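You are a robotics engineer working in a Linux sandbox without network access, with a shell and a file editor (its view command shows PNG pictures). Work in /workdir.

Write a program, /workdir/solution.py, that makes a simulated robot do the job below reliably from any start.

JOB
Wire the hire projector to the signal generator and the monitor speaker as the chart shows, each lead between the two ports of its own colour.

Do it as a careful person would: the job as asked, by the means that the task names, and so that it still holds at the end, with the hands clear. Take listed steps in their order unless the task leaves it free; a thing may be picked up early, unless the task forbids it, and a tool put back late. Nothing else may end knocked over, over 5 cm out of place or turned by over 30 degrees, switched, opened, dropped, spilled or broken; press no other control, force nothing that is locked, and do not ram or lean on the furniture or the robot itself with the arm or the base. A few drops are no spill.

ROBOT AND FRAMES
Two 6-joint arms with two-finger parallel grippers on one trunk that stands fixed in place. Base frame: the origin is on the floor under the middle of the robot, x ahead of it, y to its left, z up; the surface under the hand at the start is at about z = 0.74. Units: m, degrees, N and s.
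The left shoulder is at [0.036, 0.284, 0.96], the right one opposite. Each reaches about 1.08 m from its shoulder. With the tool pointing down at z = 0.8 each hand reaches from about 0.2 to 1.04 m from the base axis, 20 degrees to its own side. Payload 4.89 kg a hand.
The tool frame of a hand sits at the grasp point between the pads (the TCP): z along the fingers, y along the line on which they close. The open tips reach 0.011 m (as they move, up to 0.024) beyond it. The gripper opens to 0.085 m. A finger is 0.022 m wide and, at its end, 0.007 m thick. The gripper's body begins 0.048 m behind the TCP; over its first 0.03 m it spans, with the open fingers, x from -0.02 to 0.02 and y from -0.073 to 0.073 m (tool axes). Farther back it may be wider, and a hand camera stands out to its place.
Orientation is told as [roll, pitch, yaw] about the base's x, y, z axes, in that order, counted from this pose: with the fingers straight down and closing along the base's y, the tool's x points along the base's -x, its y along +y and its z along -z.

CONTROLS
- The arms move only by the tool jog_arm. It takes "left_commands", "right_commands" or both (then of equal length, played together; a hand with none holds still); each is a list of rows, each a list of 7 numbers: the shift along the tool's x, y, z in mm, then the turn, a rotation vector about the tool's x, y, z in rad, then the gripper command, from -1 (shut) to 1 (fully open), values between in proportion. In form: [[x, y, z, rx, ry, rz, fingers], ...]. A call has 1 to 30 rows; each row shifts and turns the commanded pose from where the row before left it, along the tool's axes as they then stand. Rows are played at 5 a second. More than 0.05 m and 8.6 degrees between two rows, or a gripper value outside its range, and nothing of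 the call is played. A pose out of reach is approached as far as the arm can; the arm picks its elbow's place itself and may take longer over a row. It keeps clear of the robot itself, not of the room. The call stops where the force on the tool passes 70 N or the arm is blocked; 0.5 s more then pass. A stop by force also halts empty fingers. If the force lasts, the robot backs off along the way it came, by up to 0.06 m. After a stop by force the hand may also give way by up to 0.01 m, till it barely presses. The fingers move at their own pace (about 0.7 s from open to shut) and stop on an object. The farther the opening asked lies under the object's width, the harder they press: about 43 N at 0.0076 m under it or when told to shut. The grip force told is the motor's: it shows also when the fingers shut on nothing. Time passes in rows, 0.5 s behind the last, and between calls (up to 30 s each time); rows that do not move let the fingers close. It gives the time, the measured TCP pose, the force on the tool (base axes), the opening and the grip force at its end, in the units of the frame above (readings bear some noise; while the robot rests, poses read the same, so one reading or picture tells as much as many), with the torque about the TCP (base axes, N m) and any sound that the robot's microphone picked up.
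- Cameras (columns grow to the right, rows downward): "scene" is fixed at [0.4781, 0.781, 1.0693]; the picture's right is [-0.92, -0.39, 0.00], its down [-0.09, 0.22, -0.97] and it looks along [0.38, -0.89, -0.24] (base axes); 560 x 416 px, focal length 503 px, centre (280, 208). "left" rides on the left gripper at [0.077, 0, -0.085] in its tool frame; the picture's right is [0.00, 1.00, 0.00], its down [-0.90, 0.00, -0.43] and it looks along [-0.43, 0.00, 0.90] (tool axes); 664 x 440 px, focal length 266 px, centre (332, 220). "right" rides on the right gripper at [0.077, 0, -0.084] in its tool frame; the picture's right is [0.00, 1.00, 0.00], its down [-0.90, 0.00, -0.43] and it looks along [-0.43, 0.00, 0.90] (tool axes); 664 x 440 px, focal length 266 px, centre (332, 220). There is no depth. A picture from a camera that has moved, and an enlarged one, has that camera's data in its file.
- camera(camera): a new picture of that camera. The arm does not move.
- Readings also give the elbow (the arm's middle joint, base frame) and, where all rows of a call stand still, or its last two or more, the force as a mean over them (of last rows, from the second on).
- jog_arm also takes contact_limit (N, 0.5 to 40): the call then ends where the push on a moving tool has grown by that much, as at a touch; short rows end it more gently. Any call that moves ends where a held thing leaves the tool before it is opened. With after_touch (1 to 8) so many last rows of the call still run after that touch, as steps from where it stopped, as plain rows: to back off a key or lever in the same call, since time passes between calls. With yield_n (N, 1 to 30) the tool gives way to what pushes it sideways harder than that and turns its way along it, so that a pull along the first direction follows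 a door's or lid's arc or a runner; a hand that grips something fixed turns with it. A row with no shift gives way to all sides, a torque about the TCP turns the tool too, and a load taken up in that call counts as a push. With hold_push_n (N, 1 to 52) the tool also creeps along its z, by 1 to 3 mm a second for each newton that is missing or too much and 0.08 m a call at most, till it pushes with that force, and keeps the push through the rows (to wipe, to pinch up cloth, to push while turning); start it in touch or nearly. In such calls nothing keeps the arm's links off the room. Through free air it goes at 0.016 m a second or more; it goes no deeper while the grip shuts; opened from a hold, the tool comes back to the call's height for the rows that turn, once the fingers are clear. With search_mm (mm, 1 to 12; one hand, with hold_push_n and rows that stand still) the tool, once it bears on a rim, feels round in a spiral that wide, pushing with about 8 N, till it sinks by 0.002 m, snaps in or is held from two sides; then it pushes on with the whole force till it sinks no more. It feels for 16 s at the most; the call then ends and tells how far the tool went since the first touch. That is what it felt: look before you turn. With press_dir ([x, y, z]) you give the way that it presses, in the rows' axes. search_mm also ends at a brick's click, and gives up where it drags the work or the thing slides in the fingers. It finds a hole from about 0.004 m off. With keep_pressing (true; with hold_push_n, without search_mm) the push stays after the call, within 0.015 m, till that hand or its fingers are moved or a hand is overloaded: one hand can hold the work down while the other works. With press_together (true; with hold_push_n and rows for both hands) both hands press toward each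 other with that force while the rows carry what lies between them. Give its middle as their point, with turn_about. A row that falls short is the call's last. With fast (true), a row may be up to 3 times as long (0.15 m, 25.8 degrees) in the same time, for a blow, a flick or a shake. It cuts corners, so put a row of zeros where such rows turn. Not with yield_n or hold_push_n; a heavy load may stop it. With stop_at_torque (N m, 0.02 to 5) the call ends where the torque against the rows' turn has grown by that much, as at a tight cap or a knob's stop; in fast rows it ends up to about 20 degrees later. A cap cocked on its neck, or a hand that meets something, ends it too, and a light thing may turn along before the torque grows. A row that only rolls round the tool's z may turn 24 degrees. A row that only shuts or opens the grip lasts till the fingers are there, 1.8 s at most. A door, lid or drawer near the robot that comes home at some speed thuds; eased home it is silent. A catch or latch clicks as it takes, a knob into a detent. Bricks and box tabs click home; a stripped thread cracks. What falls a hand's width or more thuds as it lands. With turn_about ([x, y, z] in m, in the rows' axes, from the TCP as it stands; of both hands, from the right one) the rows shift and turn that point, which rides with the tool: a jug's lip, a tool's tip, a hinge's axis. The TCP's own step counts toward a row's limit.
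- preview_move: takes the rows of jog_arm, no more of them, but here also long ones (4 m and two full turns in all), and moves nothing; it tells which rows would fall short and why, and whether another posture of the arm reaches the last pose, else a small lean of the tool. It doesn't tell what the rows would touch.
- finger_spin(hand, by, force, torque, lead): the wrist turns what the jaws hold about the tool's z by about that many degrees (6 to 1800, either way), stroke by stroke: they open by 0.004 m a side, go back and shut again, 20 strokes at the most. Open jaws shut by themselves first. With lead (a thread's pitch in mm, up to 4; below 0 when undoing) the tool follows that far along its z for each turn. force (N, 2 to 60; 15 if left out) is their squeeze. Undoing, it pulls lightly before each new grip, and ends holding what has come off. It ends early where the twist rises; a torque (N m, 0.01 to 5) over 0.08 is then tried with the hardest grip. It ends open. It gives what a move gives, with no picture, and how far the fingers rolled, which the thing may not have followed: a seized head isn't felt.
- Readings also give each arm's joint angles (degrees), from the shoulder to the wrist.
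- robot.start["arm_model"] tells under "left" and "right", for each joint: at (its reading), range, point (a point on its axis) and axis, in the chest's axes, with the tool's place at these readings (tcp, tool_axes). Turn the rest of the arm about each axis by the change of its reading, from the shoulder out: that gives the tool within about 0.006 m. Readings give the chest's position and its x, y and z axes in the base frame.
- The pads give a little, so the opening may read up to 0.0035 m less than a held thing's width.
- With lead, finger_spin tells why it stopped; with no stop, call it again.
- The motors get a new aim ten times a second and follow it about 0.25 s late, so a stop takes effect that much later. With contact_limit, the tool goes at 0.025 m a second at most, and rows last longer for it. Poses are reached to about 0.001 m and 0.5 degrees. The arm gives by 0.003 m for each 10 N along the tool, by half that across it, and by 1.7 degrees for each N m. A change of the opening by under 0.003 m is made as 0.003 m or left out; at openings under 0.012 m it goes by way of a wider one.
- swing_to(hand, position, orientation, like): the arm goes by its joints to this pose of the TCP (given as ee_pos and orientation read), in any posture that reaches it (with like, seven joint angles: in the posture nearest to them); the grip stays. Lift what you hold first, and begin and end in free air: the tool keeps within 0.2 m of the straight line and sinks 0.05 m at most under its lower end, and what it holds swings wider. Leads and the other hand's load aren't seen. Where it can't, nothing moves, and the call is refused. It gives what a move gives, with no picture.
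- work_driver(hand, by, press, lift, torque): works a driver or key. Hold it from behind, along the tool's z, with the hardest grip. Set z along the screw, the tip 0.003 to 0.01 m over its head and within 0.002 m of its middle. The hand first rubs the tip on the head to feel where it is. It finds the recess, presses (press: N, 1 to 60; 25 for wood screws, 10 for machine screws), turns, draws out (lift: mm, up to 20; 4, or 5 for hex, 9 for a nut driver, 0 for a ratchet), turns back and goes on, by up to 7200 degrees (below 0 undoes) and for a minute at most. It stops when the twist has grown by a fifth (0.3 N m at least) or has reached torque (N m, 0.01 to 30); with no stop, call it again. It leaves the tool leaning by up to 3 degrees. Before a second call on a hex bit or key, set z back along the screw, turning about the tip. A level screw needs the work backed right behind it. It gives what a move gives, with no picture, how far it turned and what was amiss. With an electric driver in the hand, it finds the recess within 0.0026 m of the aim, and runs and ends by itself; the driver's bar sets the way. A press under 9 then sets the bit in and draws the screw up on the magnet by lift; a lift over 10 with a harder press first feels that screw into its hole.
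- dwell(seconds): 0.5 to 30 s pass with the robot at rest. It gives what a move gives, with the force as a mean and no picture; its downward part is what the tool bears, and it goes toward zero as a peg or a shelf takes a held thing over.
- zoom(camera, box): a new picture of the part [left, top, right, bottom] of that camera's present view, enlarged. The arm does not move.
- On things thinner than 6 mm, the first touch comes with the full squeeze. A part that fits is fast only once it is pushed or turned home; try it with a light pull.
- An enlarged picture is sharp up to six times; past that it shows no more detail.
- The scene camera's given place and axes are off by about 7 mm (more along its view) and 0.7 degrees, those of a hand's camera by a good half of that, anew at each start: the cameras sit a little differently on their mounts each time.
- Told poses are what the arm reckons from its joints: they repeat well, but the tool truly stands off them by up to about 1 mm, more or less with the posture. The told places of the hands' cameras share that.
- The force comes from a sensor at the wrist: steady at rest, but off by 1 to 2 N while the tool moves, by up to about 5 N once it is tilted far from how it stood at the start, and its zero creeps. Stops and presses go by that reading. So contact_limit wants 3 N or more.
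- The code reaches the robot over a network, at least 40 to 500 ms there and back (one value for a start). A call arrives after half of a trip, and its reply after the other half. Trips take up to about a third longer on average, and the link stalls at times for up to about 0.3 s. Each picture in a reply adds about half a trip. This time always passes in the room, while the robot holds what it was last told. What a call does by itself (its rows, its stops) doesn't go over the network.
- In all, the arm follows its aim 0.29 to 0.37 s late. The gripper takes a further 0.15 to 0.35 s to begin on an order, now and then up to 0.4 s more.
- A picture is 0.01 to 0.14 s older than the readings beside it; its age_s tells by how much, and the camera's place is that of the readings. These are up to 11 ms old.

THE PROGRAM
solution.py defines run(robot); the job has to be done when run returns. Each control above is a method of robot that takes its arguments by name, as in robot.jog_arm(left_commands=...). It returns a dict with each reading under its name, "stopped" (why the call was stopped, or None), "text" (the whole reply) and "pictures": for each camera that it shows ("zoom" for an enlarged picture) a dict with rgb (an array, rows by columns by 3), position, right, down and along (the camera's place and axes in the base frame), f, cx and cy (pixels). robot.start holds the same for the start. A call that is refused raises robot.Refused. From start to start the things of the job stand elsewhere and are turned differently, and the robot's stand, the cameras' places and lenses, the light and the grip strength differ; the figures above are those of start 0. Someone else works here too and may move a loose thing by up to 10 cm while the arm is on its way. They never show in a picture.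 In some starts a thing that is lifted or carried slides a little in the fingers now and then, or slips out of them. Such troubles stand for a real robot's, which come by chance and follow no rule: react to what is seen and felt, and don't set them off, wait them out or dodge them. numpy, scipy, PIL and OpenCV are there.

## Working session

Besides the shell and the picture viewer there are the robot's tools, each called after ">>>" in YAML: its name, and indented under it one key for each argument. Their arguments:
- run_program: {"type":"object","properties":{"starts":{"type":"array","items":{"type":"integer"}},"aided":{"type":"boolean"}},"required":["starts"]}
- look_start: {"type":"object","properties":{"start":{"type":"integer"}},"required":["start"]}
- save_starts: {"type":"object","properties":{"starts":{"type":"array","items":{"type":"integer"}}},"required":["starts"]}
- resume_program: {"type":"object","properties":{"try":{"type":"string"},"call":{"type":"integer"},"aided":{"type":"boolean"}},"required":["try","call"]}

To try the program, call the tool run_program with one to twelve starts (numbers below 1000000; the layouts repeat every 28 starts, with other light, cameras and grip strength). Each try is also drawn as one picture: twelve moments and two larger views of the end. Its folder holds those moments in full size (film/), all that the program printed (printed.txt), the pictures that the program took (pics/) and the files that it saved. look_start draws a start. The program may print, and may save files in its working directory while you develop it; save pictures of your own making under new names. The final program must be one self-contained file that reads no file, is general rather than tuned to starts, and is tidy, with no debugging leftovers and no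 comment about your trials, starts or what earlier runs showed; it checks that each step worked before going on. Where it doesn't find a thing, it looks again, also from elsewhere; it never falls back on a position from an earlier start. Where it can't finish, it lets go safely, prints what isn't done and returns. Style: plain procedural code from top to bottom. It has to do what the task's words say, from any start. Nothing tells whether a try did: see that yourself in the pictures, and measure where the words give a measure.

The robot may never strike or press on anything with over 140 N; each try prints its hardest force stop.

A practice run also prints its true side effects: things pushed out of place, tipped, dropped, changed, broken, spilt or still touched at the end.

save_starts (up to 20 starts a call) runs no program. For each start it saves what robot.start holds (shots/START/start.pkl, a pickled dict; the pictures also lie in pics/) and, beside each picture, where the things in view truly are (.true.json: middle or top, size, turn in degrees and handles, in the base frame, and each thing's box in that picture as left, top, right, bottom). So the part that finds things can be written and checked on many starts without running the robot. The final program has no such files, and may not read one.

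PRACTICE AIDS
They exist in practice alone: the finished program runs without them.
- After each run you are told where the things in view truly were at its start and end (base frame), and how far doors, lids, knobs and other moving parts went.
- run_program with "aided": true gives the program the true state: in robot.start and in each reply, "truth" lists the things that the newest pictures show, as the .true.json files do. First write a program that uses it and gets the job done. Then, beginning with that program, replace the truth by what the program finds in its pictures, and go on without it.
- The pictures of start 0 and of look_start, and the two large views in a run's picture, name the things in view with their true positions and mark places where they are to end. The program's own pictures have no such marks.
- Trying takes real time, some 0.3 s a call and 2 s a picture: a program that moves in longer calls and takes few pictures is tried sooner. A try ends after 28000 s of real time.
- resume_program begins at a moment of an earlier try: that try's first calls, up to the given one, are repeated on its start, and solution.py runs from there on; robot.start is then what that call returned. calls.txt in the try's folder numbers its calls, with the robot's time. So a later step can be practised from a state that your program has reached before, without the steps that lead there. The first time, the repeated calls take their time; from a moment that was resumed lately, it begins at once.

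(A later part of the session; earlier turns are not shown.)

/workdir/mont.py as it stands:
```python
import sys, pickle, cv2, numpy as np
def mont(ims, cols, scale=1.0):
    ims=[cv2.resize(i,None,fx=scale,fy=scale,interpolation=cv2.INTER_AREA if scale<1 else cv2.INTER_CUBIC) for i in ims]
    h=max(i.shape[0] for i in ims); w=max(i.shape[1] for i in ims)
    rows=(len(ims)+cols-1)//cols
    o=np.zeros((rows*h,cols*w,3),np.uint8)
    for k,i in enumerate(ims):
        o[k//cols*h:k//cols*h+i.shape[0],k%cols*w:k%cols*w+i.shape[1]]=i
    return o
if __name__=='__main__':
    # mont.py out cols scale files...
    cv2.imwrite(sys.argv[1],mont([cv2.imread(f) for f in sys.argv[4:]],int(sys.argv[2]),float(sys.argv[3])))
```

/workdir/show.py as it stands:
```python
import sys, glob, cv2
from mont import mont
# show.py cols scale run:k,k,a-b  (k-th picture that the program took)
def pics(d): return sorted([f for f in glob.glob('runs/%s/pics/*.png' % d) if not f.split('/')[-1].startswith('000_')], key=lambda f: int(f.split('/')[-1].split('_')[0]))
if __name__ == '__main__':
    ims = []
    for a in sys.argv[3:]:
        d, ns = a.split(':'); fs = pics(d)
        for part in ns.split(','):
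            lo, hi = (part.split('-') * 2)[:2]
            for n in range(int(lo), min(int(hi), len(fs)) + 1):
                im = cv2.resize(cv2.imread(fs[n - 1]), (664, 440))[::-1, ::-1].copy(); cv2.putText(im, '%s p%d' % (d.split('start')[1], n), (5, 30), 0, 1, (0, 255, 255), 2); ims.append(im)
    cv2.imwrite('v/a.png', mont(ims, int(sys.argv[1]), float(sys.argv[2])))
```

>>> run_program:
  starts: [200,201,202,203,204,205,206,207,208,209,210,211]

```text
start 200: the program ran to its end; ended at 1238 s after 712 calls; force stops 0; side effects: none; picture: runs/031_start200/film.png
truly, at the start (base frame, m): green lead middle [0.716, 0.019, 0.743]; green plug middle [0.822, 0.075, 0.746], turned -77.0 degrees; green plug middle [0.836, 0.017, 0.746], turned -77.0 degrees; blue lead middle [0.69, 0.249, 0.743]; blue plug middle [0.781, 0.327, 0.746], turned -64.0 degrees; blue plug middle [0.807, 0.273, 0.746], turned -64.0 degrees; red lead middle [0.67, -0.073, 0.743]; red plug middle [0.79, -0.07, 0.746], turned -103.0 degrees; red plug middle [0.777, -0.128, 0.746], turned -103.0 degrees; black lead middle [0.642, 0.038, 0.744]; black plug middle [0.719, 0.128, 0.746], turned -56.0 degrees; black plug middle [0.753, 0.078, 0.746], turned -54.0 degrees; white lead middle [0.697, -0.203, 0.743]; white plug middle [0.815, -0.225, 0.746], turned -115.0 degrees; white plug middle [0.789, -0.28, 0.746], turned -115.0 degrees; orange lead middle [0.849, -0.372, 0.743]
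truly, at the end (base frame, m): green lead middle [0.772, 0.177, 0.761]; green plug middle [0.869, 0.295, 0.782], turned -90.0 degrees; green plug middle [0.868, 0.054, 0.782], turned -91.0 degrees; blue lead middle [0.771, 0.144, 0.763]; blue plug middle [0.869, 0.263, 0.782], turned -89.0 degrees; blue plug middle [0.868, 0.022, 0.782], turned -90.0 degrees; red lead middle [0.77, 0.111, 0.764]; red plug middle [0.869, 0.231, 0.782], turned -89.0 degrees; red plug middle [0.868, -0.01, 0.782], turned -91.0 degrees; black lead middle [0.771, 0.072, 0.762]; black plug middle [0.866, 0.191, 0.782], turned -89.0 degrees; black plug middle [0.865, -0.05, 0.782], turned -91.0 degrees; white lead middle [0.779, 0.011, 0.768]; white plug middle [0.869, 0.148, 0.782], turned -90.0 degrees; white plug middle [0.868, -0.126, 0.782], turned -90.0 degrees; orange lead middle [0.757, -0.23, 0.762]
Looking again, because the fingers came down on something beside the green lead
Looking again, because the fingers stand 0.0 mm apart on the orange lead
All six leads are plugged in at both ends.

start 201: the program ran to its end; ended at 828 s after 510 calls; force stops 0; side effects: none; picture: runs/031_start201/film.png
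truly, at the start (base frame, m): green lead middle [0.715, 0.01, 0.743]; green plug middle [0.835, 0.011, 0.746], turned -104.0 degrees; green plug middle [0.821, -0.048, 0.746], turned -104.0 degrees; blue lead middle [0.685, 0.279, 0.743]; blue plug middle [0.805, 0.28, 0.746], turned -104.0 degrees; blue plug middle [0.79, 0.222, 0.746], turned -104.0 degrees; red lead middle [0.697, -0.13, 0.743]; red plug middle [0.815, -0.111, 0.746], turned -95.0 degrees; red plug middle [0.81, -0.171, 0.746], turned -95.0 degrees; black lead middle [0.712, 0.116, 0.743]; black plug middle [0.828, 0.14, 0.746], turned -93.0 degrees; black plug middle [0.824, 0.081, 0.746], turned -93.0 degrees; white lead middle [0.663, -0.208, 0.743]; white plug middle [0.781, -0.228, 0.746], turned -114.0 degrees; white plug middle [0.756, -0.283, 0.746], turned -114.0 degrees; orange lead middle [0.687, -0.41, 0.743]
truly, at the end (base frame, m): green lead middle [0.772, 0.177, 0.764]; green plug middle [0.869, 0.297, 0.782], turned -90.0 degrees; green plug middle [0.869, 0.054, 0.782], turned -91.0 degrees; blue lead middle [0.772, 0.145, 0.762]; blue plug middle [0.869, 0.265, 0.782], turned -90.0 degrees; blue plug middle [0.869, 0.022, 0.782], turned -91.0 degrees; red lead middle [0.771, 0.112, 0.764]; red plug middle [0.869, 0.233, 0.782], turned -90.0 degrees; red plug middle [0.869, -0.01, 0.782], turned -91.0 degrees; black lead middle [0.772, 0.072, 0.761]; black plug middle [0.866, 0.193, 0.782], turned -90.0 degrees; black plug middle [0.866, -0.05, 0.782], turned -91.0 degrees; white lead middle [0.779, 0.013, 0.767]; white plug middle [0.868, 0.15, 0.782], turned -90.0 degrees; white plug middle [0.868, -0.126, 0.782], turned -91.0 degrees; orange lead middle [0.756, -0.239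, 0.762]
All six leads are plugged in at both ends.

start 202: the program ran to its end; ended at 842 s after 511 calls; force stops 0; side effects: none; picture: runs/031_start202/film.png
truly, at the start (base frame, m): green lead middle [0.663, -0.102, 0.744]; green plug middle [0.754, -0.026, 0.746], turned -67.0 degrees; green plug middle [0.781, -0.076, 0.746], turned -69.0 degrees; blue lead middle [0.711, 0.264, 0.743]; blue plug middle [0.831, 0.251, 0.746], turned -111.0 degrees; blue plug middle [0.809, 0.195, 0.746], turned -111.0 degrees; red lead middle [0.696, -0.123, 0.744]; red plug middle [0.815, -0.146, 0.746], turned -116.0 degrees; red plug middle [0.789, -0.2, 0.746], turned -117.0 degrees; black lead middle [0.689, 0.062, 0.743]; black plug middle [0.801, 0.098, 0.746], turned -87.0 degrees; black plug middle [0.804, 0.038, 0.746], turned -87.0 degrees; white lead middle [0.685, -0.288, 0.743]; white plug middle [0.798, -0.25, 0.746], turned -86.0 degrees; white plug middle [0.803, -0.31, 0.746], turned -86.0 degrees; orange lead middle [0.707, -0.387, 0.743]
truly, at the end (base frame, m): green lead middle [0.771, 0.125, 0.763]; green plug middle [0.868, 0.245, 0.782], turned -90.0 degrees; green plug middle [0.869, 0.005, 0.782], turned -91.0 degrees; blue lead middle [0.771, 0.093, 0.762]; blue plug middle [0.868, 0.213, 0.782], turned -90.0 degrees; blue plug middle [0.869, -0.027, 0.782], turned -91.0 degrees; red lead middle [0.77, 0.061, 0.764]; red plug middle [0.868, 0.181, 0.782], turned -90.0 degrees; red plug middle [0.869, -0.059, 0.782], turned -91.0 degrees; black lead middle [0.771, 0.021, 0.761]; black plug middle [0.866, 0.141, 0.782], turned -90.0 degrees; black plug middle [0.866, -0.099, 0.782], turned -91.0 degrees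; white lead middle [0.778, -0.038, 0.767]; white plug middle [0.868, 0.098, 0.782], turned -90.0 degrees; white plug middle [0.868, -0.175, 0.782], turned -91.0 degrees; orange lead middle [0.756, -0.287, 0.762]
All six leads are plugged in at both ends.

start 203: the program ran to its end; ended at 862 s after 534 calls; force stops 0; side effects: none; picture: runs/031_start203/film.png
truly, at the start (base frame, m): green lead middle [0.714, 0.025, 0.743]; green plug middle [0.829, 0.06, 0.746], turned -88.0 degrees; green plug middle [0.831, 0.0, 0.746], turned -88.0 degrees; blue lead middle [0.614, 0.253, 0.743]; blue plug middle [0.724, 0.303, 0.746], turned -80.0 degrees; blue plug middle [0.734, 0.245, 0.746], turned -81.0 degrees; red lead middle [0.693, -0.117, 0.743]; red plug middle [0.807, -0.084, 0.746], turned -93.0 degrees; red plug middle [0.812, -0.144, 0.746], turned -88.0 degrees; black lead middle [0.693, 0.203, 0.743]; black plug middle [0.8, 0.155, 0.746], turned -129.0 degrees; black plug middle [0.762, 0.108, 0.746], turned -129.0 degrees; white lead middle [0.621, -0.125, 0.744]; white plug middle [0.739, -0.114, 0.746], turned -96.0 degrees; white plug middle [0.733, -0.169, 0.746], turned -95.0 degrees; orange lead middle [0.66, -0.44, 0.743]
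truly, at the end (base frame, m): green lead middle [0.773, 0.174, 0.761]; green plug middle [0.869, 0.294, 0.782], turned -89.0 degrees; green plug middle [0.869, 0.054, 0.782], turned -91.0 degrees; blue lead middle [0.771, 0.144, 0.764]; blue plug middle [0.869, 0.262, 0.782], turned -89.0 degrees; blue plug middle [0.869, 0.022, 0.782], turned -91.0 degrees; red lead middle [0.771, 0.104, 0.764]; red plug middle [0.869, 0.23, 0.782], turned -89.0 degrees; red plug middle [0.869, -0.01, 0.782], turned -91.0 degrees; black lead middle [0.772, 0.082, 0.762]; black plug middle [0.866, 0.191, 0.782], turned -90.0 degrees; black plug middle [0.863, -0.048, 0.781], turned -96.0 degrees; white lead middle [0.779, 0.011, 0.768]; white plug middle [0.869, 0.148, 0.781], turned -91.0 degrees; white plug middle [0.868, -0.126, 0.782], turned -91.0 degrees; orange lead middle [0.758, -0.238, 0.763]
Looking again, because carrying the white lead ended early: stopped in row 3 (left hand): the force on the tool changed by as much as was asked; the commanded pose now lies on the row's line, as far along as the tool got
All six leads are plugged in at both ends.

start 204: the program ran to its end; ended at 784 s after 460 calls; force stops 0; side effects: none; picture: runs/031_start204/film.png
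truly, at the start (base frame, m): green lead middle [0.695, -0.091, 0.743]; green plug middle [0.797, -0.028, 0.746], turned -73.0 degrees; green plug middle [0.814, -0.085, 0.746], turned -73.0 degrees; blue lead middle [0.645, 0.149, 0.743]; blue plug middle [0.752, 0.205, 0.746], turned -76.0 degrees; blue plug middle [0.766, 0.147, 0.746], turned -76.0 degrees; red lead middle [0.71, -0.177, 0.743]; red plug middle [0.829, -0.158, 0.746], turned -95.0 degrees; red plug middle [0.824, -0.217, 0.746], turned -95.0 degrees; black lead middle [0.698, 0.052, 0.743]; black plug middle [0.809, 0.092, 0.746], turned -85.0 degrees; black plug middle [0.814, 0.032, 0.746], turned -85.0 degrees; white lead middle [0.637, -0.281, 0.744]; white plug middle [0.752, -0.237, 0.746], turned -81.0 degrees; white plug middle [0.753, -0.3, 0.746], turned -87.0 degrees; orange lead middle [0.677, -0.363, 0.743]
truly, at the end (base frame, m): green lead middle [0.767, 0.123, 0.764]; green plug middle [0.86, 0.247, 0.782], turned -88.0 degrees; green plug middle [0.868, 0.004, 0.782], turned -90.0 degrees; blue lead middle [0.768, 0.092, 0.761]; blue plug middle [0.861, 0.215, 0.782], turned -88.0 degrees; blue plug middle [0.868, -0.028, 0.782], turned -91.0 degrees; red lead middle [0.767, 0.06, 0.765]; red plug middle [0.862, 0.183, 0.782], turned -88.0 degrees; red plug middle [0.868, -0.06, 0.782], turned -90.0 degrees; black lead middle [0.769, 0.02, 0.762]; black plug middle [0.86, 0.143, 0.782], turned -87.0 degrees; black plug middle [0.866, -0.1, 0.782], turned -91.0 degrees; white lead middle [0.777, -0.039, 0.768]; white plug middle [0.864, 0.1, 0.782], turned -88.0 degrees; white plug middle [0.868, -0.176, 0.782], turned -90.0 degrees; orange lead middle [0.757, -0.286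, 0.762]
All six leads are plugged in at both ends.

start 205: the program ran to its end; ended at 1082 s after 623 calls; force stops 0; side effects: none; picture: runs/031_start205/film.png
truly, at the start (base frame, m): green lead middle [0.712, -0.023, 0.743]; green plug middle [0.825, -0.041, 0.746], turned -113.0 degrees; green plug middle [0.812, -0.099, 0.746], turned -115.0 degrees; blue lead middle [0.635, 0.147, 0.743]; blue plug middle [0.742, 0.202, 0.746], turned -77.0 degrees; blue plug middle [0.755, 0.144, 0.746], turned -77.0 degrees; red lead middle [0.669, -0.151, 0.743]; red plug middle [0.789, -0.143, 0.746], turned -101.0 degrees; red plug middle [0.777, -0.202, 0.746], turned -101.0 degrees; black lead middle [0.697, 0.09, 0.745]; black plug middle [0.821, 0.066, 0.746], turned -104.0 degrees; black plug middle [0.775, 0.012, 0.746], turned -115.0 degrees; white lead middle [0.675, -0.399, 0.743]; white plug middle [0.759, -0.313, 0.746], turned -59.0 degrees; white plug middle [0.79, -0.365, 0.746], turned -59.0 degrees; orange lead middle [0.644, -0.493, 0.743]
truly, at the end (base frame, m): green lead middle [0.773, 0.076, 0.761]; green plug middle [0.867, 0.197, 0.782], turned -90.0 degrees; green plug middle [0.868, -0.046, 0.782], turned -91.0 degrees; blue lead middle [0.77, 0.044, 0.763]; blue plug middle [0.866, 0.165, 0.782], turned -90.0 degrees; blue plug middle [0.868, -0.078, 0.782], turned -90.0 degrees; red lead middle [0.77, 0.012, 0.764]; red plug middle [0.866, 0.133, 0.782], turned -90.0 degrees; red plug middle [0.868, -0.11, 0.782], turned -90.0 degrees; black lead middle [0.771, -0.028, 0.762]; black plug middle [0.864, 0.093, 0.782], turned -89.0 degrees; black plug middle [0.865, -0.15, 0.782], turned -91.0 degrees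; white lead middle [0.778, -0.088, 0.767]; white plug middle [0.866, 0.05, 0.782], turned -90.0 degrees; white plug middle [0.868, -0.226, 0.782], turned -91.0 degrees; orange lead middle [0.756, -0.343, 0.762]
Looking again, because carrying the black lead ended early: stopped in row 3 (right hand): the held thing left the tool; the commanded pose is now the measured one
Looking again, because the fingers stand 0.0 mm apart on the blue lead
All six leads are plugged in at both ends.

start 206: the program ran to its end; ended at 1390 s after 737 calls; force stops 0; side effects: none; picture: runs/031_start206/film.png
truly, at the start (base frame, m): green lead middle [0.72, 0.021, 0.743]; green plug middle [0.807, 0.103, 0.746], turned -61.0 degrees; green plug middle [0.836, 0.051, 0.746], turned -61.0 degrees; blue lead middle [0.707, 0.358, 0.743]; blue plug middle [0.818, 0.403, 0.746], turned -83.0 degrees; blue plug middle [0.826, 0.343, 0.746], turned -83.0 degrees; red lead middle [0.68, -0.13, 0.744]; red plug middle [0.784, -0.062, 0.746], turned -72.0 degrees; red plug middle [0.797, -0.122, 0.746], turned -69.0 degrees; black lead middle [0.703, 0.134, 0.743]; black plug middle [0.787, 0.216, 0.746], turned -61.0 degrees; black plug middle [0.816, 0.164, 0.746], turned -61.0 degrees; white lead middle [0.675, -0.19, 0.744]; white plug middle [0.788, -0.164, 0.746], turned -91.0 degrees; white plug middle [0.793, -0.222, 0.746], turned -92.0 degrees; orange lead middle [0.769, -0.442, 0.743]
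truly, at the end (base frame, m): green lead middle [0.774, 0.23, 0.761]; green plug middle [0.869, 0.352, 0.782], turned -90.0 degrees; green plug middle [0.869, 0.104, 0.782], turned -91.0 degrees; blue lead middle [0.773, 0.197, 0.764]; blue plug middle [0.868, 0.32, 0.782], turned -90.0 degrees; blue plug middle [0.869, 0.072, 0.782], turned -91.0 degrees; red lead middle [0.792, 0.167, 0.769]; red plug middle [0.868, 0.288, 0.782], turned -90.0 degrees; red plug middle [0.869, 0.04, 0.782], turned -91.0 degrees; black lead middle [0.771, 0.128, 0.76]; black plug middle [0.864, 0.247, 0.781], turned -86.0 degrees; black plug middle [0.865, 0.001, 0.782], turned -95.0 degrees; white lead middle [0.788, 0.072, 0.771]; white plug middle [0.867, 0.205, 0.782], turned -90.0 degrees; white plug middle [0.868, -0.076, 0.782], turned -91.0 degrees; orange lead middle [0.757, -0.189, 0.763]
Looking again, because carrying the green lead ended early: stopped in row 6 (left hand): the force on the tool changed by as much as was asked; the commanded pose now lies on the row's line, as far along as the tool got
Looking again, because the fingers came down on something beside the green lead
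Looking again, because carrying the green lead ended early: stopped in row 2 (left hand): the held thing left the tool; the commanded pose is now the measured one
All six leads are plugged in at both ends.

start 207: the program ran to its end; ended at 950 s after 515 calls; force stops 0; side effects: none; picture: runs/031_start207/film.png
truly, at the start (base frame, m): green lead middle [0.722, -0.02, 0.743]; green plug middle [0.838, 0.009, 0.746], turned -90.0 degrees; green plug middle [0.837, -0.051, 0.746], turned -90.0 degrees; blue lead middle [0.673, 0.271, 0.743]; blue plug middle [0.775, 0.333, 0.746], turned -71.0 degrees; blue plug middle [0.793, 0.276, 0.746], turned -75.0 degrees; red lead middle [0.696, -0.16, 0.743]; red plug middle [0.796, -0.092, 0.746], turned -70.0 degrees; red plug middle [0.816, -0.149, 0.746], turned -70.0 degrees; black lead middle [0.694, 0.177, 0.743]; black plug middle [0.807, 0.15, 0.746], turned -118.0 degrees; black plug middle [0.781, 0.096, 0.746], turned -119.0 degrees; white lead middle [0.676, -0.259, 0.743]; white plug middle [0.777, -0.194, 0.746], turned -72.0 degrees; white plug middle [0.796, -0.251, 0.746], turned -72.0 degrees; orange lead middle [0.66, -0.4, 0.743]
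truly, at the end (base frame, m): green lead middle [0.77, 0.172, 0.763]; green plug middle [0.868, 0.288, 0.782], turned -90.0 degrees; green plug middle [0.868, 0.054, 0.782], turned -90.0 degrees; blue lead middle [0.77, 0.141, 0.762]; blue plug middle [0.869, 0.256, 0.782], turned -90.0 degrees; blue plug middle [0.868, 0.022, 0.782], turned -90.0 degrees; red lead middle [0.769, 0.108, 0.764]; red plug middle [0.869, 0.224, 0.782], turned -90.0 degrees; red plug middle [0.868, -0.01, 0.782], turned -90.0 degrees; black lead middle [0.77, 0.068, 0.761]; black plug middle [0.866, 0.184, 0.782], turned -89.0 degrees; black plug middle [0.865, -0.05, 0.782], turned -91.0 degrees; white lead middle [0.777, 0.007, 0.767]; white plug middle [0.869, 0.141, 0.782], turned -89.0 degrees; white plug middle [0.868, -0.126, 0.782], turned -91.0 degrees; orange lead middle [0.756, -0.237, 0.762]
All six leads are plugged in at both ends.

start 208: the program ran to its end; ended at 812 s after 457 calls; force stops 0; side effects: none; picture: runs/031_start208/film.png
truly, at the start (base frame, m): green lead middle [0.687, -0.041, 0.743]; green plug middle [0.787, 0.027, 0.746], turned -70.0 degrees; green plug middle [0.807, -0.03, 0.746], turned -70.0 degrees; blue lead middle [0.647, 0.268, 0.743]; blue plug middle [0.767, 0.261, 0.746], turned -108.0 degrees; blue plug middle [0.749, 0.204, 0.746], turned -108.0 degrees; red lead middle [0.716, -0.185, 0.744]; red plug middle [0.797, -0.095, 0.746], turned -58.0 degrees; red plug middle [0.83, -0.145, 0.746], turned -57.0 degrees; black lead middle [0.664, 0.111, 0.743]; black plug middle [0.779, 0.138, 0.746], turned -92.0 degrees; black plug middle [0.777, 0.078, 0.746], turned -92.0 degrees; white lead middle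 [0.688, -0.19, 0.745]; white plug middle [0.807, -0.208, 0.746], turned -113.0 degrees; white plug middle [0.782, -0.264, 0.746], turned -115.0 degrees; orange lead middle [0.653, -0.343, 0.743]
truly, at the end (base frame, m): green lead middle [0.767, 0.171, 0.764]; green plug middle [0.86, 0.294, 0.782], turned -89.0 degrees; green plug middle [0.869, 0.054, 0.782], turned -91.0 degrees; blue lead middle [0.767, 0.14, 0.761]; blue plug middle [0.86, 0.262, 0.782], turned -89.0 degrees; blue plug middle [0.869, 0.022, 0.782], turned -91.0 degrees; red lead middle [0.766, 0.108, 0.766]; red plug middle [0.86, 0.23, 0.782], turned -89.0 degrees; red plug middle [0.869, -0.01, 0.782], turned -91.0 degrees; black lead middle [0.768, 0.068, 0.761]; black plug middle [0.858, 0.19, 0.782], turned -89.0 degrees; black plug middle [0.866, -0.05, 0.782], turned -91.0 degrees; white lead middle [0.775, 0.011, 0.766]; white plug middle [0.861, 0.147, 0.782], turned -89.0 degrees; white plug middle [0.868, -0.126, 0.782], turned -91.0 degrees; orange lead middle [0.758, -0.235, 0.762]
All six leads are plugged in at both ends.

start 209: the program ran to its end; ended at 768 s after 462 calls; force stops 0; side effects: none; picture: runs/031_start209/film.png
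truly, at the start (base frame, m): green lead middle [0.659, -0.012, 0.743]; green plug middle [0.767, 0.04, 0.746], turned -78.0 degrees; green plug middle [0.78, -0.019, 0.746], turned -78.0 degrees; blue lead middle [0.662, 0.313, 0.743]; blue plug middle [0.78, 0.335, 0.746], turned -94.0 degrees; blue plug middle [0.776, 0.275, 0.746], turned -94.0 degrees; red lead middle [0.68, -0.096, 0.743]; red plug middle [0.8, -0.085, 0.746], turned -100.0 degrees; red plug middle [0.789, -0.144, 0.746], turned -100.0 degrees; black lead middle [0.718, 0.137, 0.743]; black plug middle [0.834, 0.153, 0.746], turned -97.0 degrees; black plug middle [0.827, 0.094, 0.746], turned -97.0 degrees; white lead middle [0.71, -0.299, 0.743]; white plug middle [0.807, -0.23, 0.746], turned -69.0 degrees; white plug middle [0.829, -0.286, 0.746], turned -69.0 degrees; orange lead middle [0.683, -0.397, 0.743]
truly, at the end (base frame, m): green lead middle [0.772, 0.173, 0.761]; green plug middle [0.868, 0.294, 0.782], turned -89.0 degrees; green plug middle [0.868, 0.054, 0.782], turned -91.0 degrees; blue lead middle [0.771, 0.143, 0.764]; blue plug middle [0.868, 0.262, 0.782], turned -89.0 degrees; blue plug middle [0.868, 0.022, 0.782], turned -91.0 degrees; red lead middle [0.77, 0.111, 0.764]; red plug middle [0.868, 0.23, 0.782], turned -89.0 degrees; red plug middle [0.868, -0.01, 0.782], turned -90.0 degrees; black lead middle [0.771, 0.071, 0.762]; black plug middle [0.866, 0.19, 0.782], turned -89.0 degrees; black plug middle [0.865, -0.05, 0.782], turned -91.0 degrees; white lead middle [0.779, 0.011, 0.768]; white plug middle [0.869, 0.148, 0.782], turned -90.0 degrees; white plug middle [0.868, -0.126, 0.782], turned -91.0 degrees; orange lead middle [0.754, -0.227,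 0.763]
All six leads are plugged in at both ends.

start 210: the program ran to its end; ended at 1436 s after 728 calls; force stops 0; side effects: none; picture: runs/031_start210/film.png
truly, at the start (base frame, m): green lead middle [0.715, 0.079, 0.743]; green plug middle [0.834, 0.058, 0.746], turned -115.0 degrees; green plug middle [0.808, 0.004, 0.746], turned -115.0 degrees; blue lead middle [0.683, 0.254, 0.744]; blue plug middle [0.802, 0.291, 0.746], turned -86.0 degrees; blue plug middle [0.796, 0.232, 0.746], turned -85.0 degrees; red lead middle [0.677, -0.149, 0.743]; red plug middle [0.785, -0.095, 0.746], turned -78.0 degrees; red plug middle [0.797, -0.154, 0.746], turned -78.0 degrees; black lead middle [0.663, 0.198, 0.744]; black plug middle [0.779, 0.187, 0.746], turned -108.0 degrees; black plug middle [0.76, 0.132, 0.746], turned -110.0 degrees; white lead middle [0.665, -0.266, 0.743]; white plug middle [0.776, -0.234, 0.746], turned -94.0 degrees; white plug middle [0.786, -0.295, 0.746], turned -89.0 degrees; orange lead middle [0.589, -0.287, 0.742]
truly, at the end (base frame, m): green lead middle [0.772, 0.175, 0.761]; green plug middle [0.869, 0.294, 0.782], turned -90.0 degrees; green plug middle [0.868, 0.054, 0.782], turned -91.0 degrees; blue lead middle [0.83, 0.175, 0.776]; blue plug middle [0.868, 0.022, 0.782], turned -91.0 degrees; blue plug middle [0.869, 0.262, 0.782], turned -89.0 degrees; red lead middle [0.771, 0.111, 0.763]; red plug middle [0.869, 0.23, 0.782], turned -89.0 degrees; red plug middle [0.868, -0.01, 0.782], turned -91.0 degrees; black lead middle [0.802, 0.108, 0.771]; black plug middle [0.836, 0.297, 0.758], turned -52.0 degrees; black plug middle [0.865, -0.05, 0.782], turned -92.0 degrees;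 white lead middle [0.779, 0.01, 0.766]; white plug middle [0.869, 0.147, 0.782], turned -90.0 degrees; white plug middle [0.868, -0.126, 0.782], turned -91.0 degrees; orange lead middle [0.758, -0.235, 0.762]
Looking again, because the fingers came down on something beside the blue lead
Looking again, because the fingers came down on something beside the blue lead
Looking again, because carrying the blue lead ended early: stopped in row 7 (left hand): the force on the tool changed by as much as was asked; the commanded pose now lies on the row's line, as far along as the tool got
Not done: black lead to the generator

start 211: the program ran to its end; ended at 1072 s after 518 calls; force stops 0; side effects: none; picture: runs/031_start211/film.png
truly, at the start (base frame, m): green lead middle [0.708, 0.097, 0.743]; green plug middle [0.828, 0.083, 0.746], turned -111.0 degrees; green plug middle [0.806, 0.027, 0.746], turned -111.0 degrees; blue lead middle [0.686, 0.315, 0.743]; blue plug middle [0.803, 0.341, 0.746], turned -92.0 degrees; blue plug middle [0.801, 0.281, 0.746], turned -92.0 degrees; red lead middle [0.686, -0.056, 0.743]; red plug middle [0.804, -0.077, 0.746], turned -115.0 degrees; red plug middle [0.779, -0.132, 0.746], turned -115.0 degrees; black lead middle [0.691, 0.194, 0.743]; black plug middle [0.809, 0.192, 0.746], turned -106.0 degrees; black plug middle [0.792, 0.135, 0.746], turned -106.0 degrees; white lead middle [0.628, -0.226, 0.743]; white plug middle [0.739, -0.181, 0.746], turned -82.0 degrees; white plug middle [0.747, -0.24, 0.746], turned -82.0 degrees; orange lead middle [0.637, -0.426, 0.743]
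truly, at the end (base frame, m): green lead middle [0.771, 0.175, 0.764]; green plug middle [0.868, 0.294, 0.782], turned -89.0 degrees; green plug middle [0.868, 0.054, 0.782], turned -90.0 degrees; blue lead middle [0.771, 0.143, 0.762]; blue plug middle [0.868, 0.262, 0.782], turned -89.0 degrees; blue plug middle [0.868, 0.022, 0.782], turned -90.0 degrees; red lead middle [0.77, 0.111, 0.764]; red plug middle [0.869, 0.23, 0.782], turned -89.0 degrees; red plug middle [0.868, -0.01, 0.782], turned -90.0 degrees; black lead middle [0.771, 0.071, 0.761]; black plug middle [0.866, 0.19, 0.782], turned -89.0 degrees; black plug middle [0.865, -0.05, 0.782], turned -92.0 degrees; white lead middle [0.779, 0.011, 0.767]; white plug middle [0.869, 0.147, 0.782], turned -90.0 degrees; white plug middle [0.868, -0.126, 0.782], turned -91.0 degrees; orange lead middle [0.754, -0.232, 0.762]
All six leads are plugged in at both ends.
```

```bash
cd /workdir && for s in 203 206 210; do ls runs/031_start$s/pics | grep -c png; done; python - <<'EOF'
from show import pics
import cv2
from mont import mont
ims=[]
for s in (203,206,210):
    fs=pics('031_start%d'%s)
    for f in fs[-6:-2]:
        im=cv2.resize(cv2.imread(f),(664,440))[::-1,::-1].copy(); cv2.putText(im,'%d'%s,(5,30),0,1,(0,255,255),2); ims.append(im)
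cv2.imwrite('v/a.png', mont(ims,4,0.7))
EOF
```

```text
97
156
200
```

View /workdir/v/a.png

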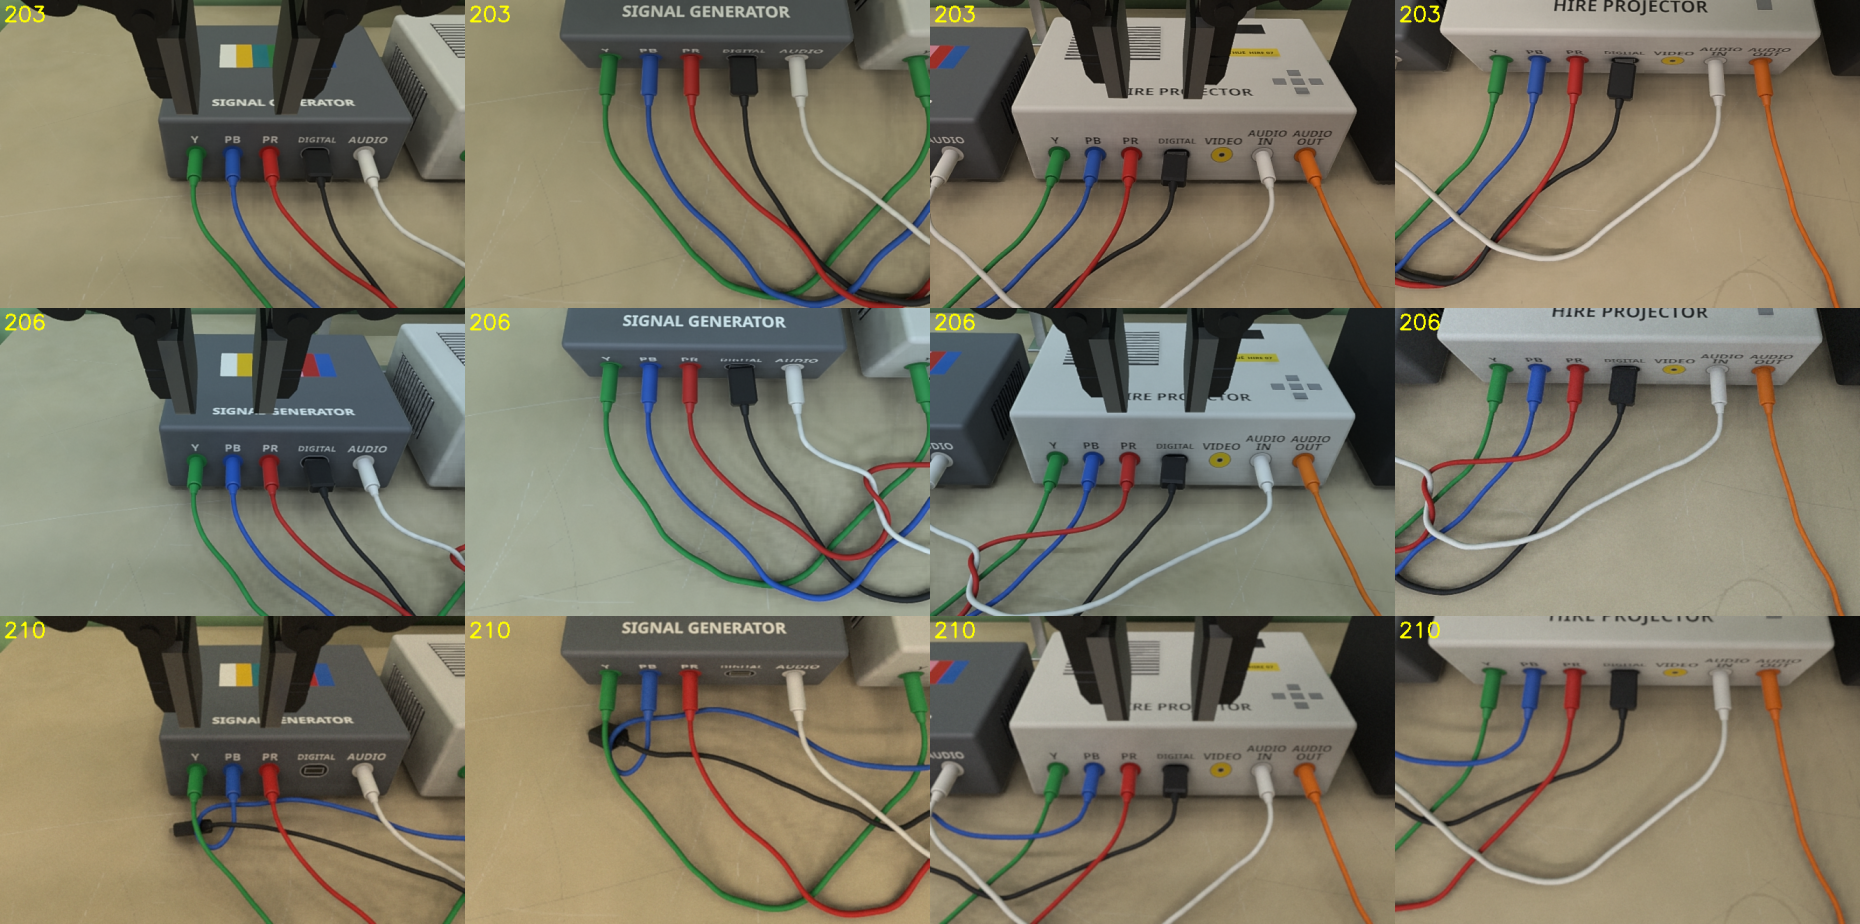

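```bash
cd /workdir && ls runs/031_start203/pics/*.png | sed 's/.*\///' | paste -sd' ' | cut -c1-1500; python show.py 7 0.42 031_start203:19-74
```

```text
000_left.png 000_right.png 000_scene.png 003_left.png 006_zoom.png 008_zoom.png 010_zoom.png 013_zoom.png 015_zoom.png 017_zoom.png 020_zoom.png 024_right.png 026_zoom.png 028_zoom.png 031_zoom.png 033_zoom.png 036_zoom.png 038_zoom.png 041_zoom.png 044_zoom.png 047_zoom.png 051_zoom.png 053_zoom.png 057_zoom.png 060_zoom.png 062_zoom.png 075_zoom.png 077_zoom.png 080_zoom.png 088_zoom.png 109_zoom.png 111_zoom.png 119_zoom.png 165_zoom.png 167_zoom.png 174_zoom.png 192_zoom.png 194_zoom.png 196_zoom.png 207_zoom.png 209_zoom.png 211_zoom.png 218_zoom.png 238_zoom.png 240_zoom.png 247_zoom.png 265_zoom.png 267_zoom.png 274_zoom.png 295_zoom.png 297_zoom.png 299_zoom.png 310_zoom.png 312_zoom.png 314_zoom.png 321_zoom.png 342_zoom.png 345_zoom.png 351_zoom.png 372_zoom.png 374_zoom.png 377_zoom.png 383_zoom.png 405_zoom.png 407_zoom.png 409_zoom.png 419_zoom.png 421_zoom.png 424_zoom.png 426_zoom.png 429_zoom.png 431_zoom.png 433_zoom.png 436_zoom.png 438_zoom.png 441_zoom.png 443_zoom.png 454_zoom.png 456_zoom.png 458_zoom.png 465_zoom.png 501_zoom.png 503_zoom.png 505_zoom.png 516_zoom.png 518_zoom.png 520_zoom.png 526_zoom.png 543_zoom.png 545_zoom.png 551_zoom.png 572_zoom.png 575_zoom.png 578_zoom.png 580_zoom.png 582_zoom.png 584_zoom.png
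```

View /workdir/v/a.png

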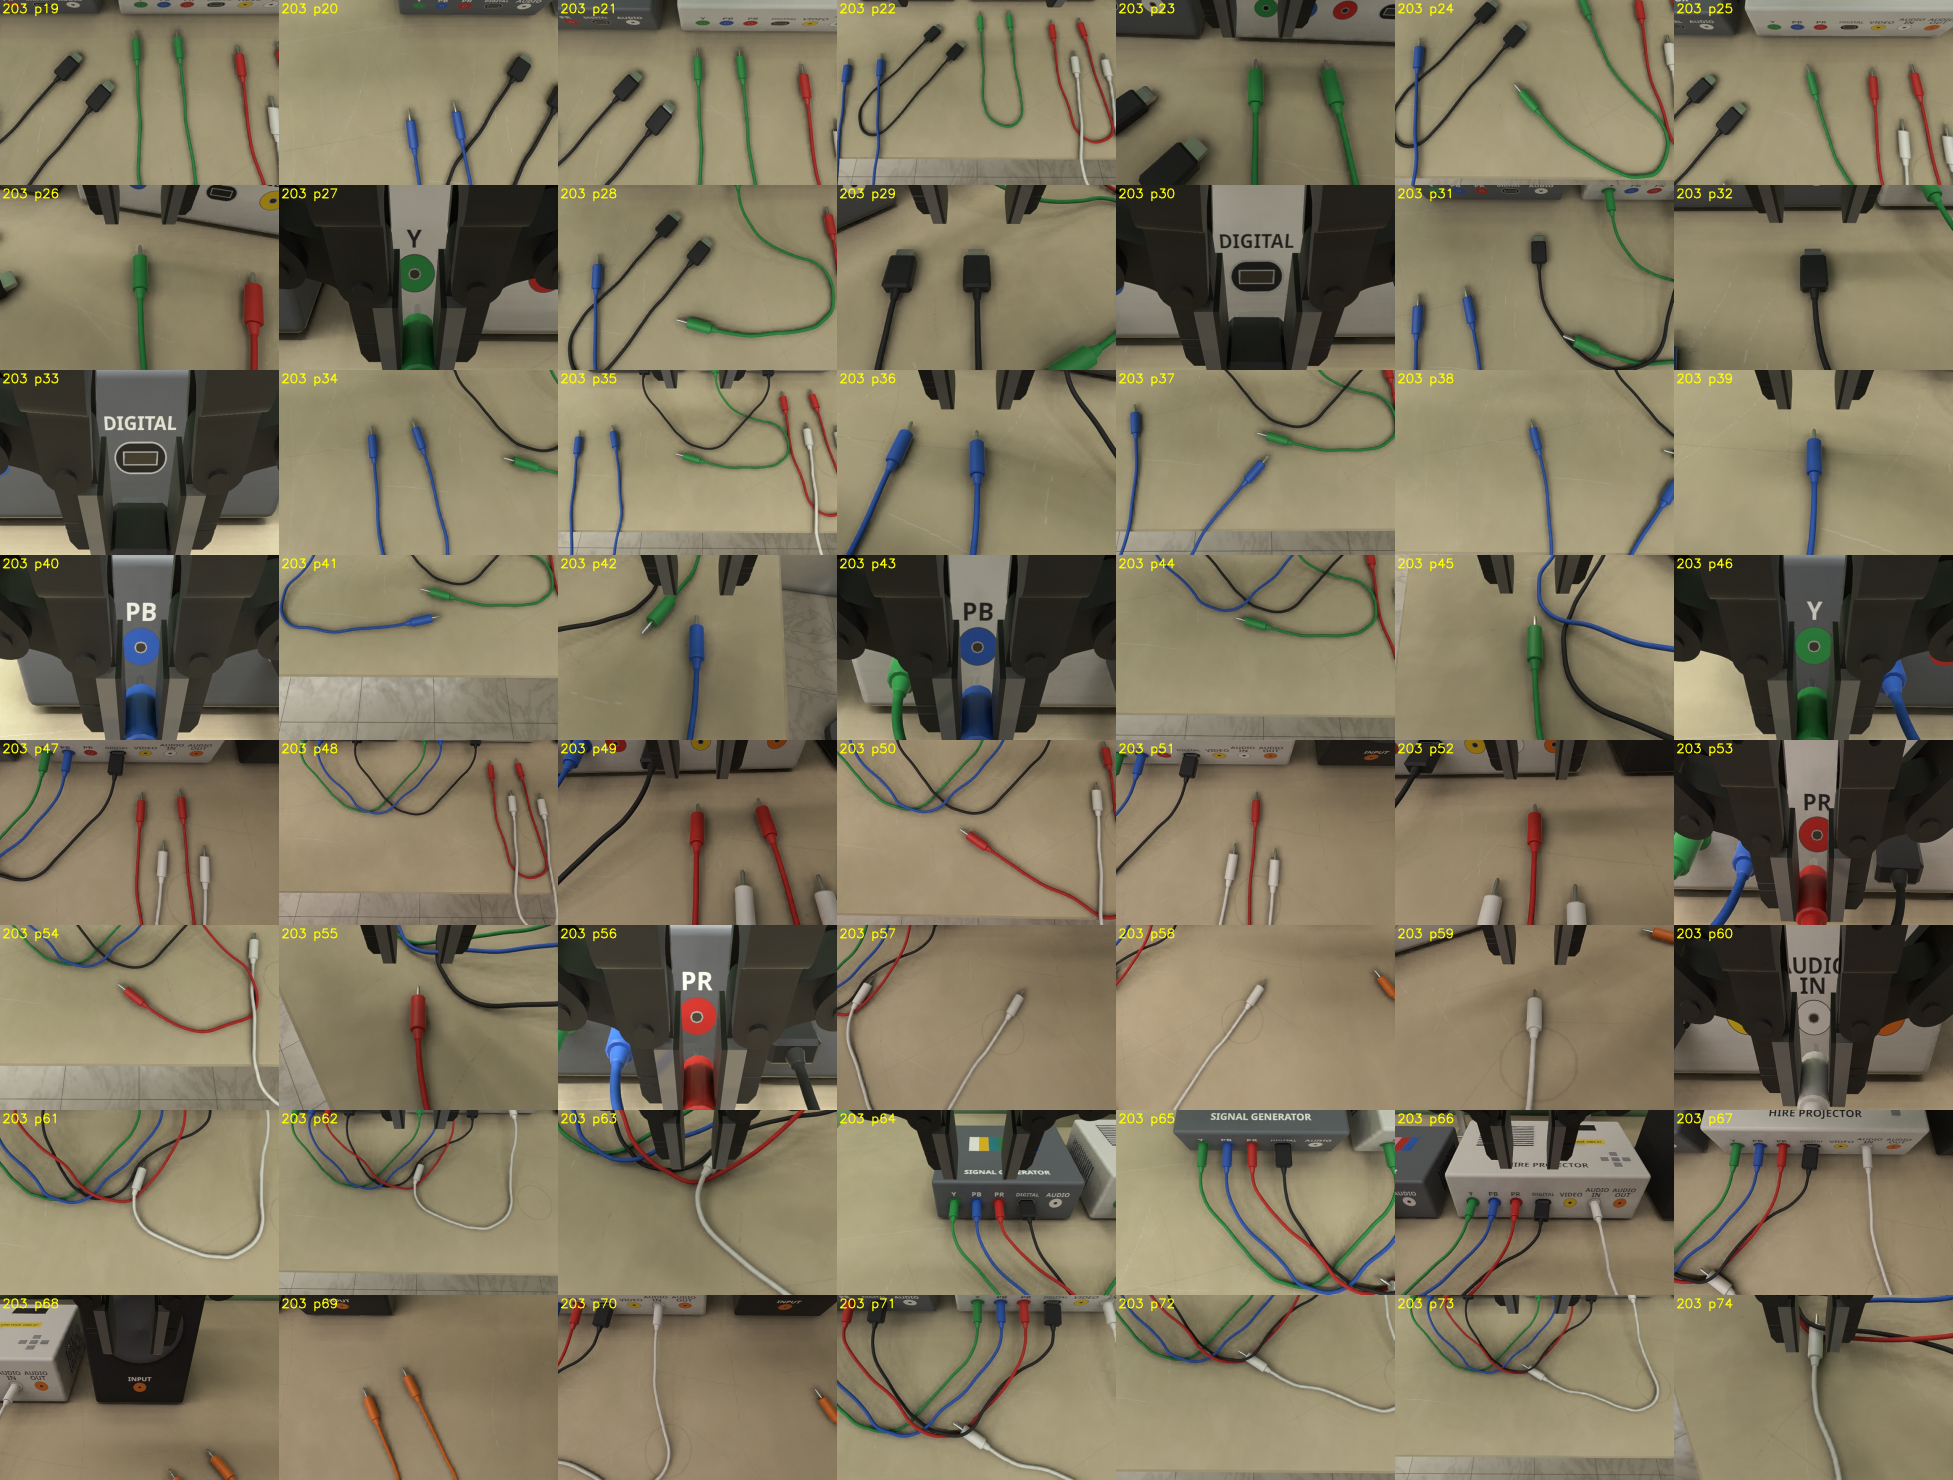

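```bash
cd /workdir && cp solution.py final_031.py && python - <<'EOF'
for s,ps in ((203,(63,64)),):
    calls=[l.split() for l in open('runs/031_start%d/calls.txt'%s) if l[0].isdigit()]
    k=0
    for c in calls:
        if c[-1] in('zoom','camera'): k+=1
        if ps[0]<=k<ps[1]: print(s,k,c)
EOF
python show.py 7 0.42 031_start206:19-88
```

```text
203 63 ['365', '587.9', 's', 'zoom']
203 63 ['366', '589.1', 's', 'jog_arm']
203 63 ['367', '591.5', 's', 'jog_arm']
203 63 ['368', '592.4', 's', 'jog_arm']
203 63 ['369', '593.8', 's', 'jog_arm']
203 63 ['370', '595.9', 's', 'jog_arm']
203 63 ['371', '597.3', 's', 'jog_arm']
203 63 ['372', '598.4', 's', 'jog_arm']
203 63 ['373', '601.2', 's', 'jog_arm']
```

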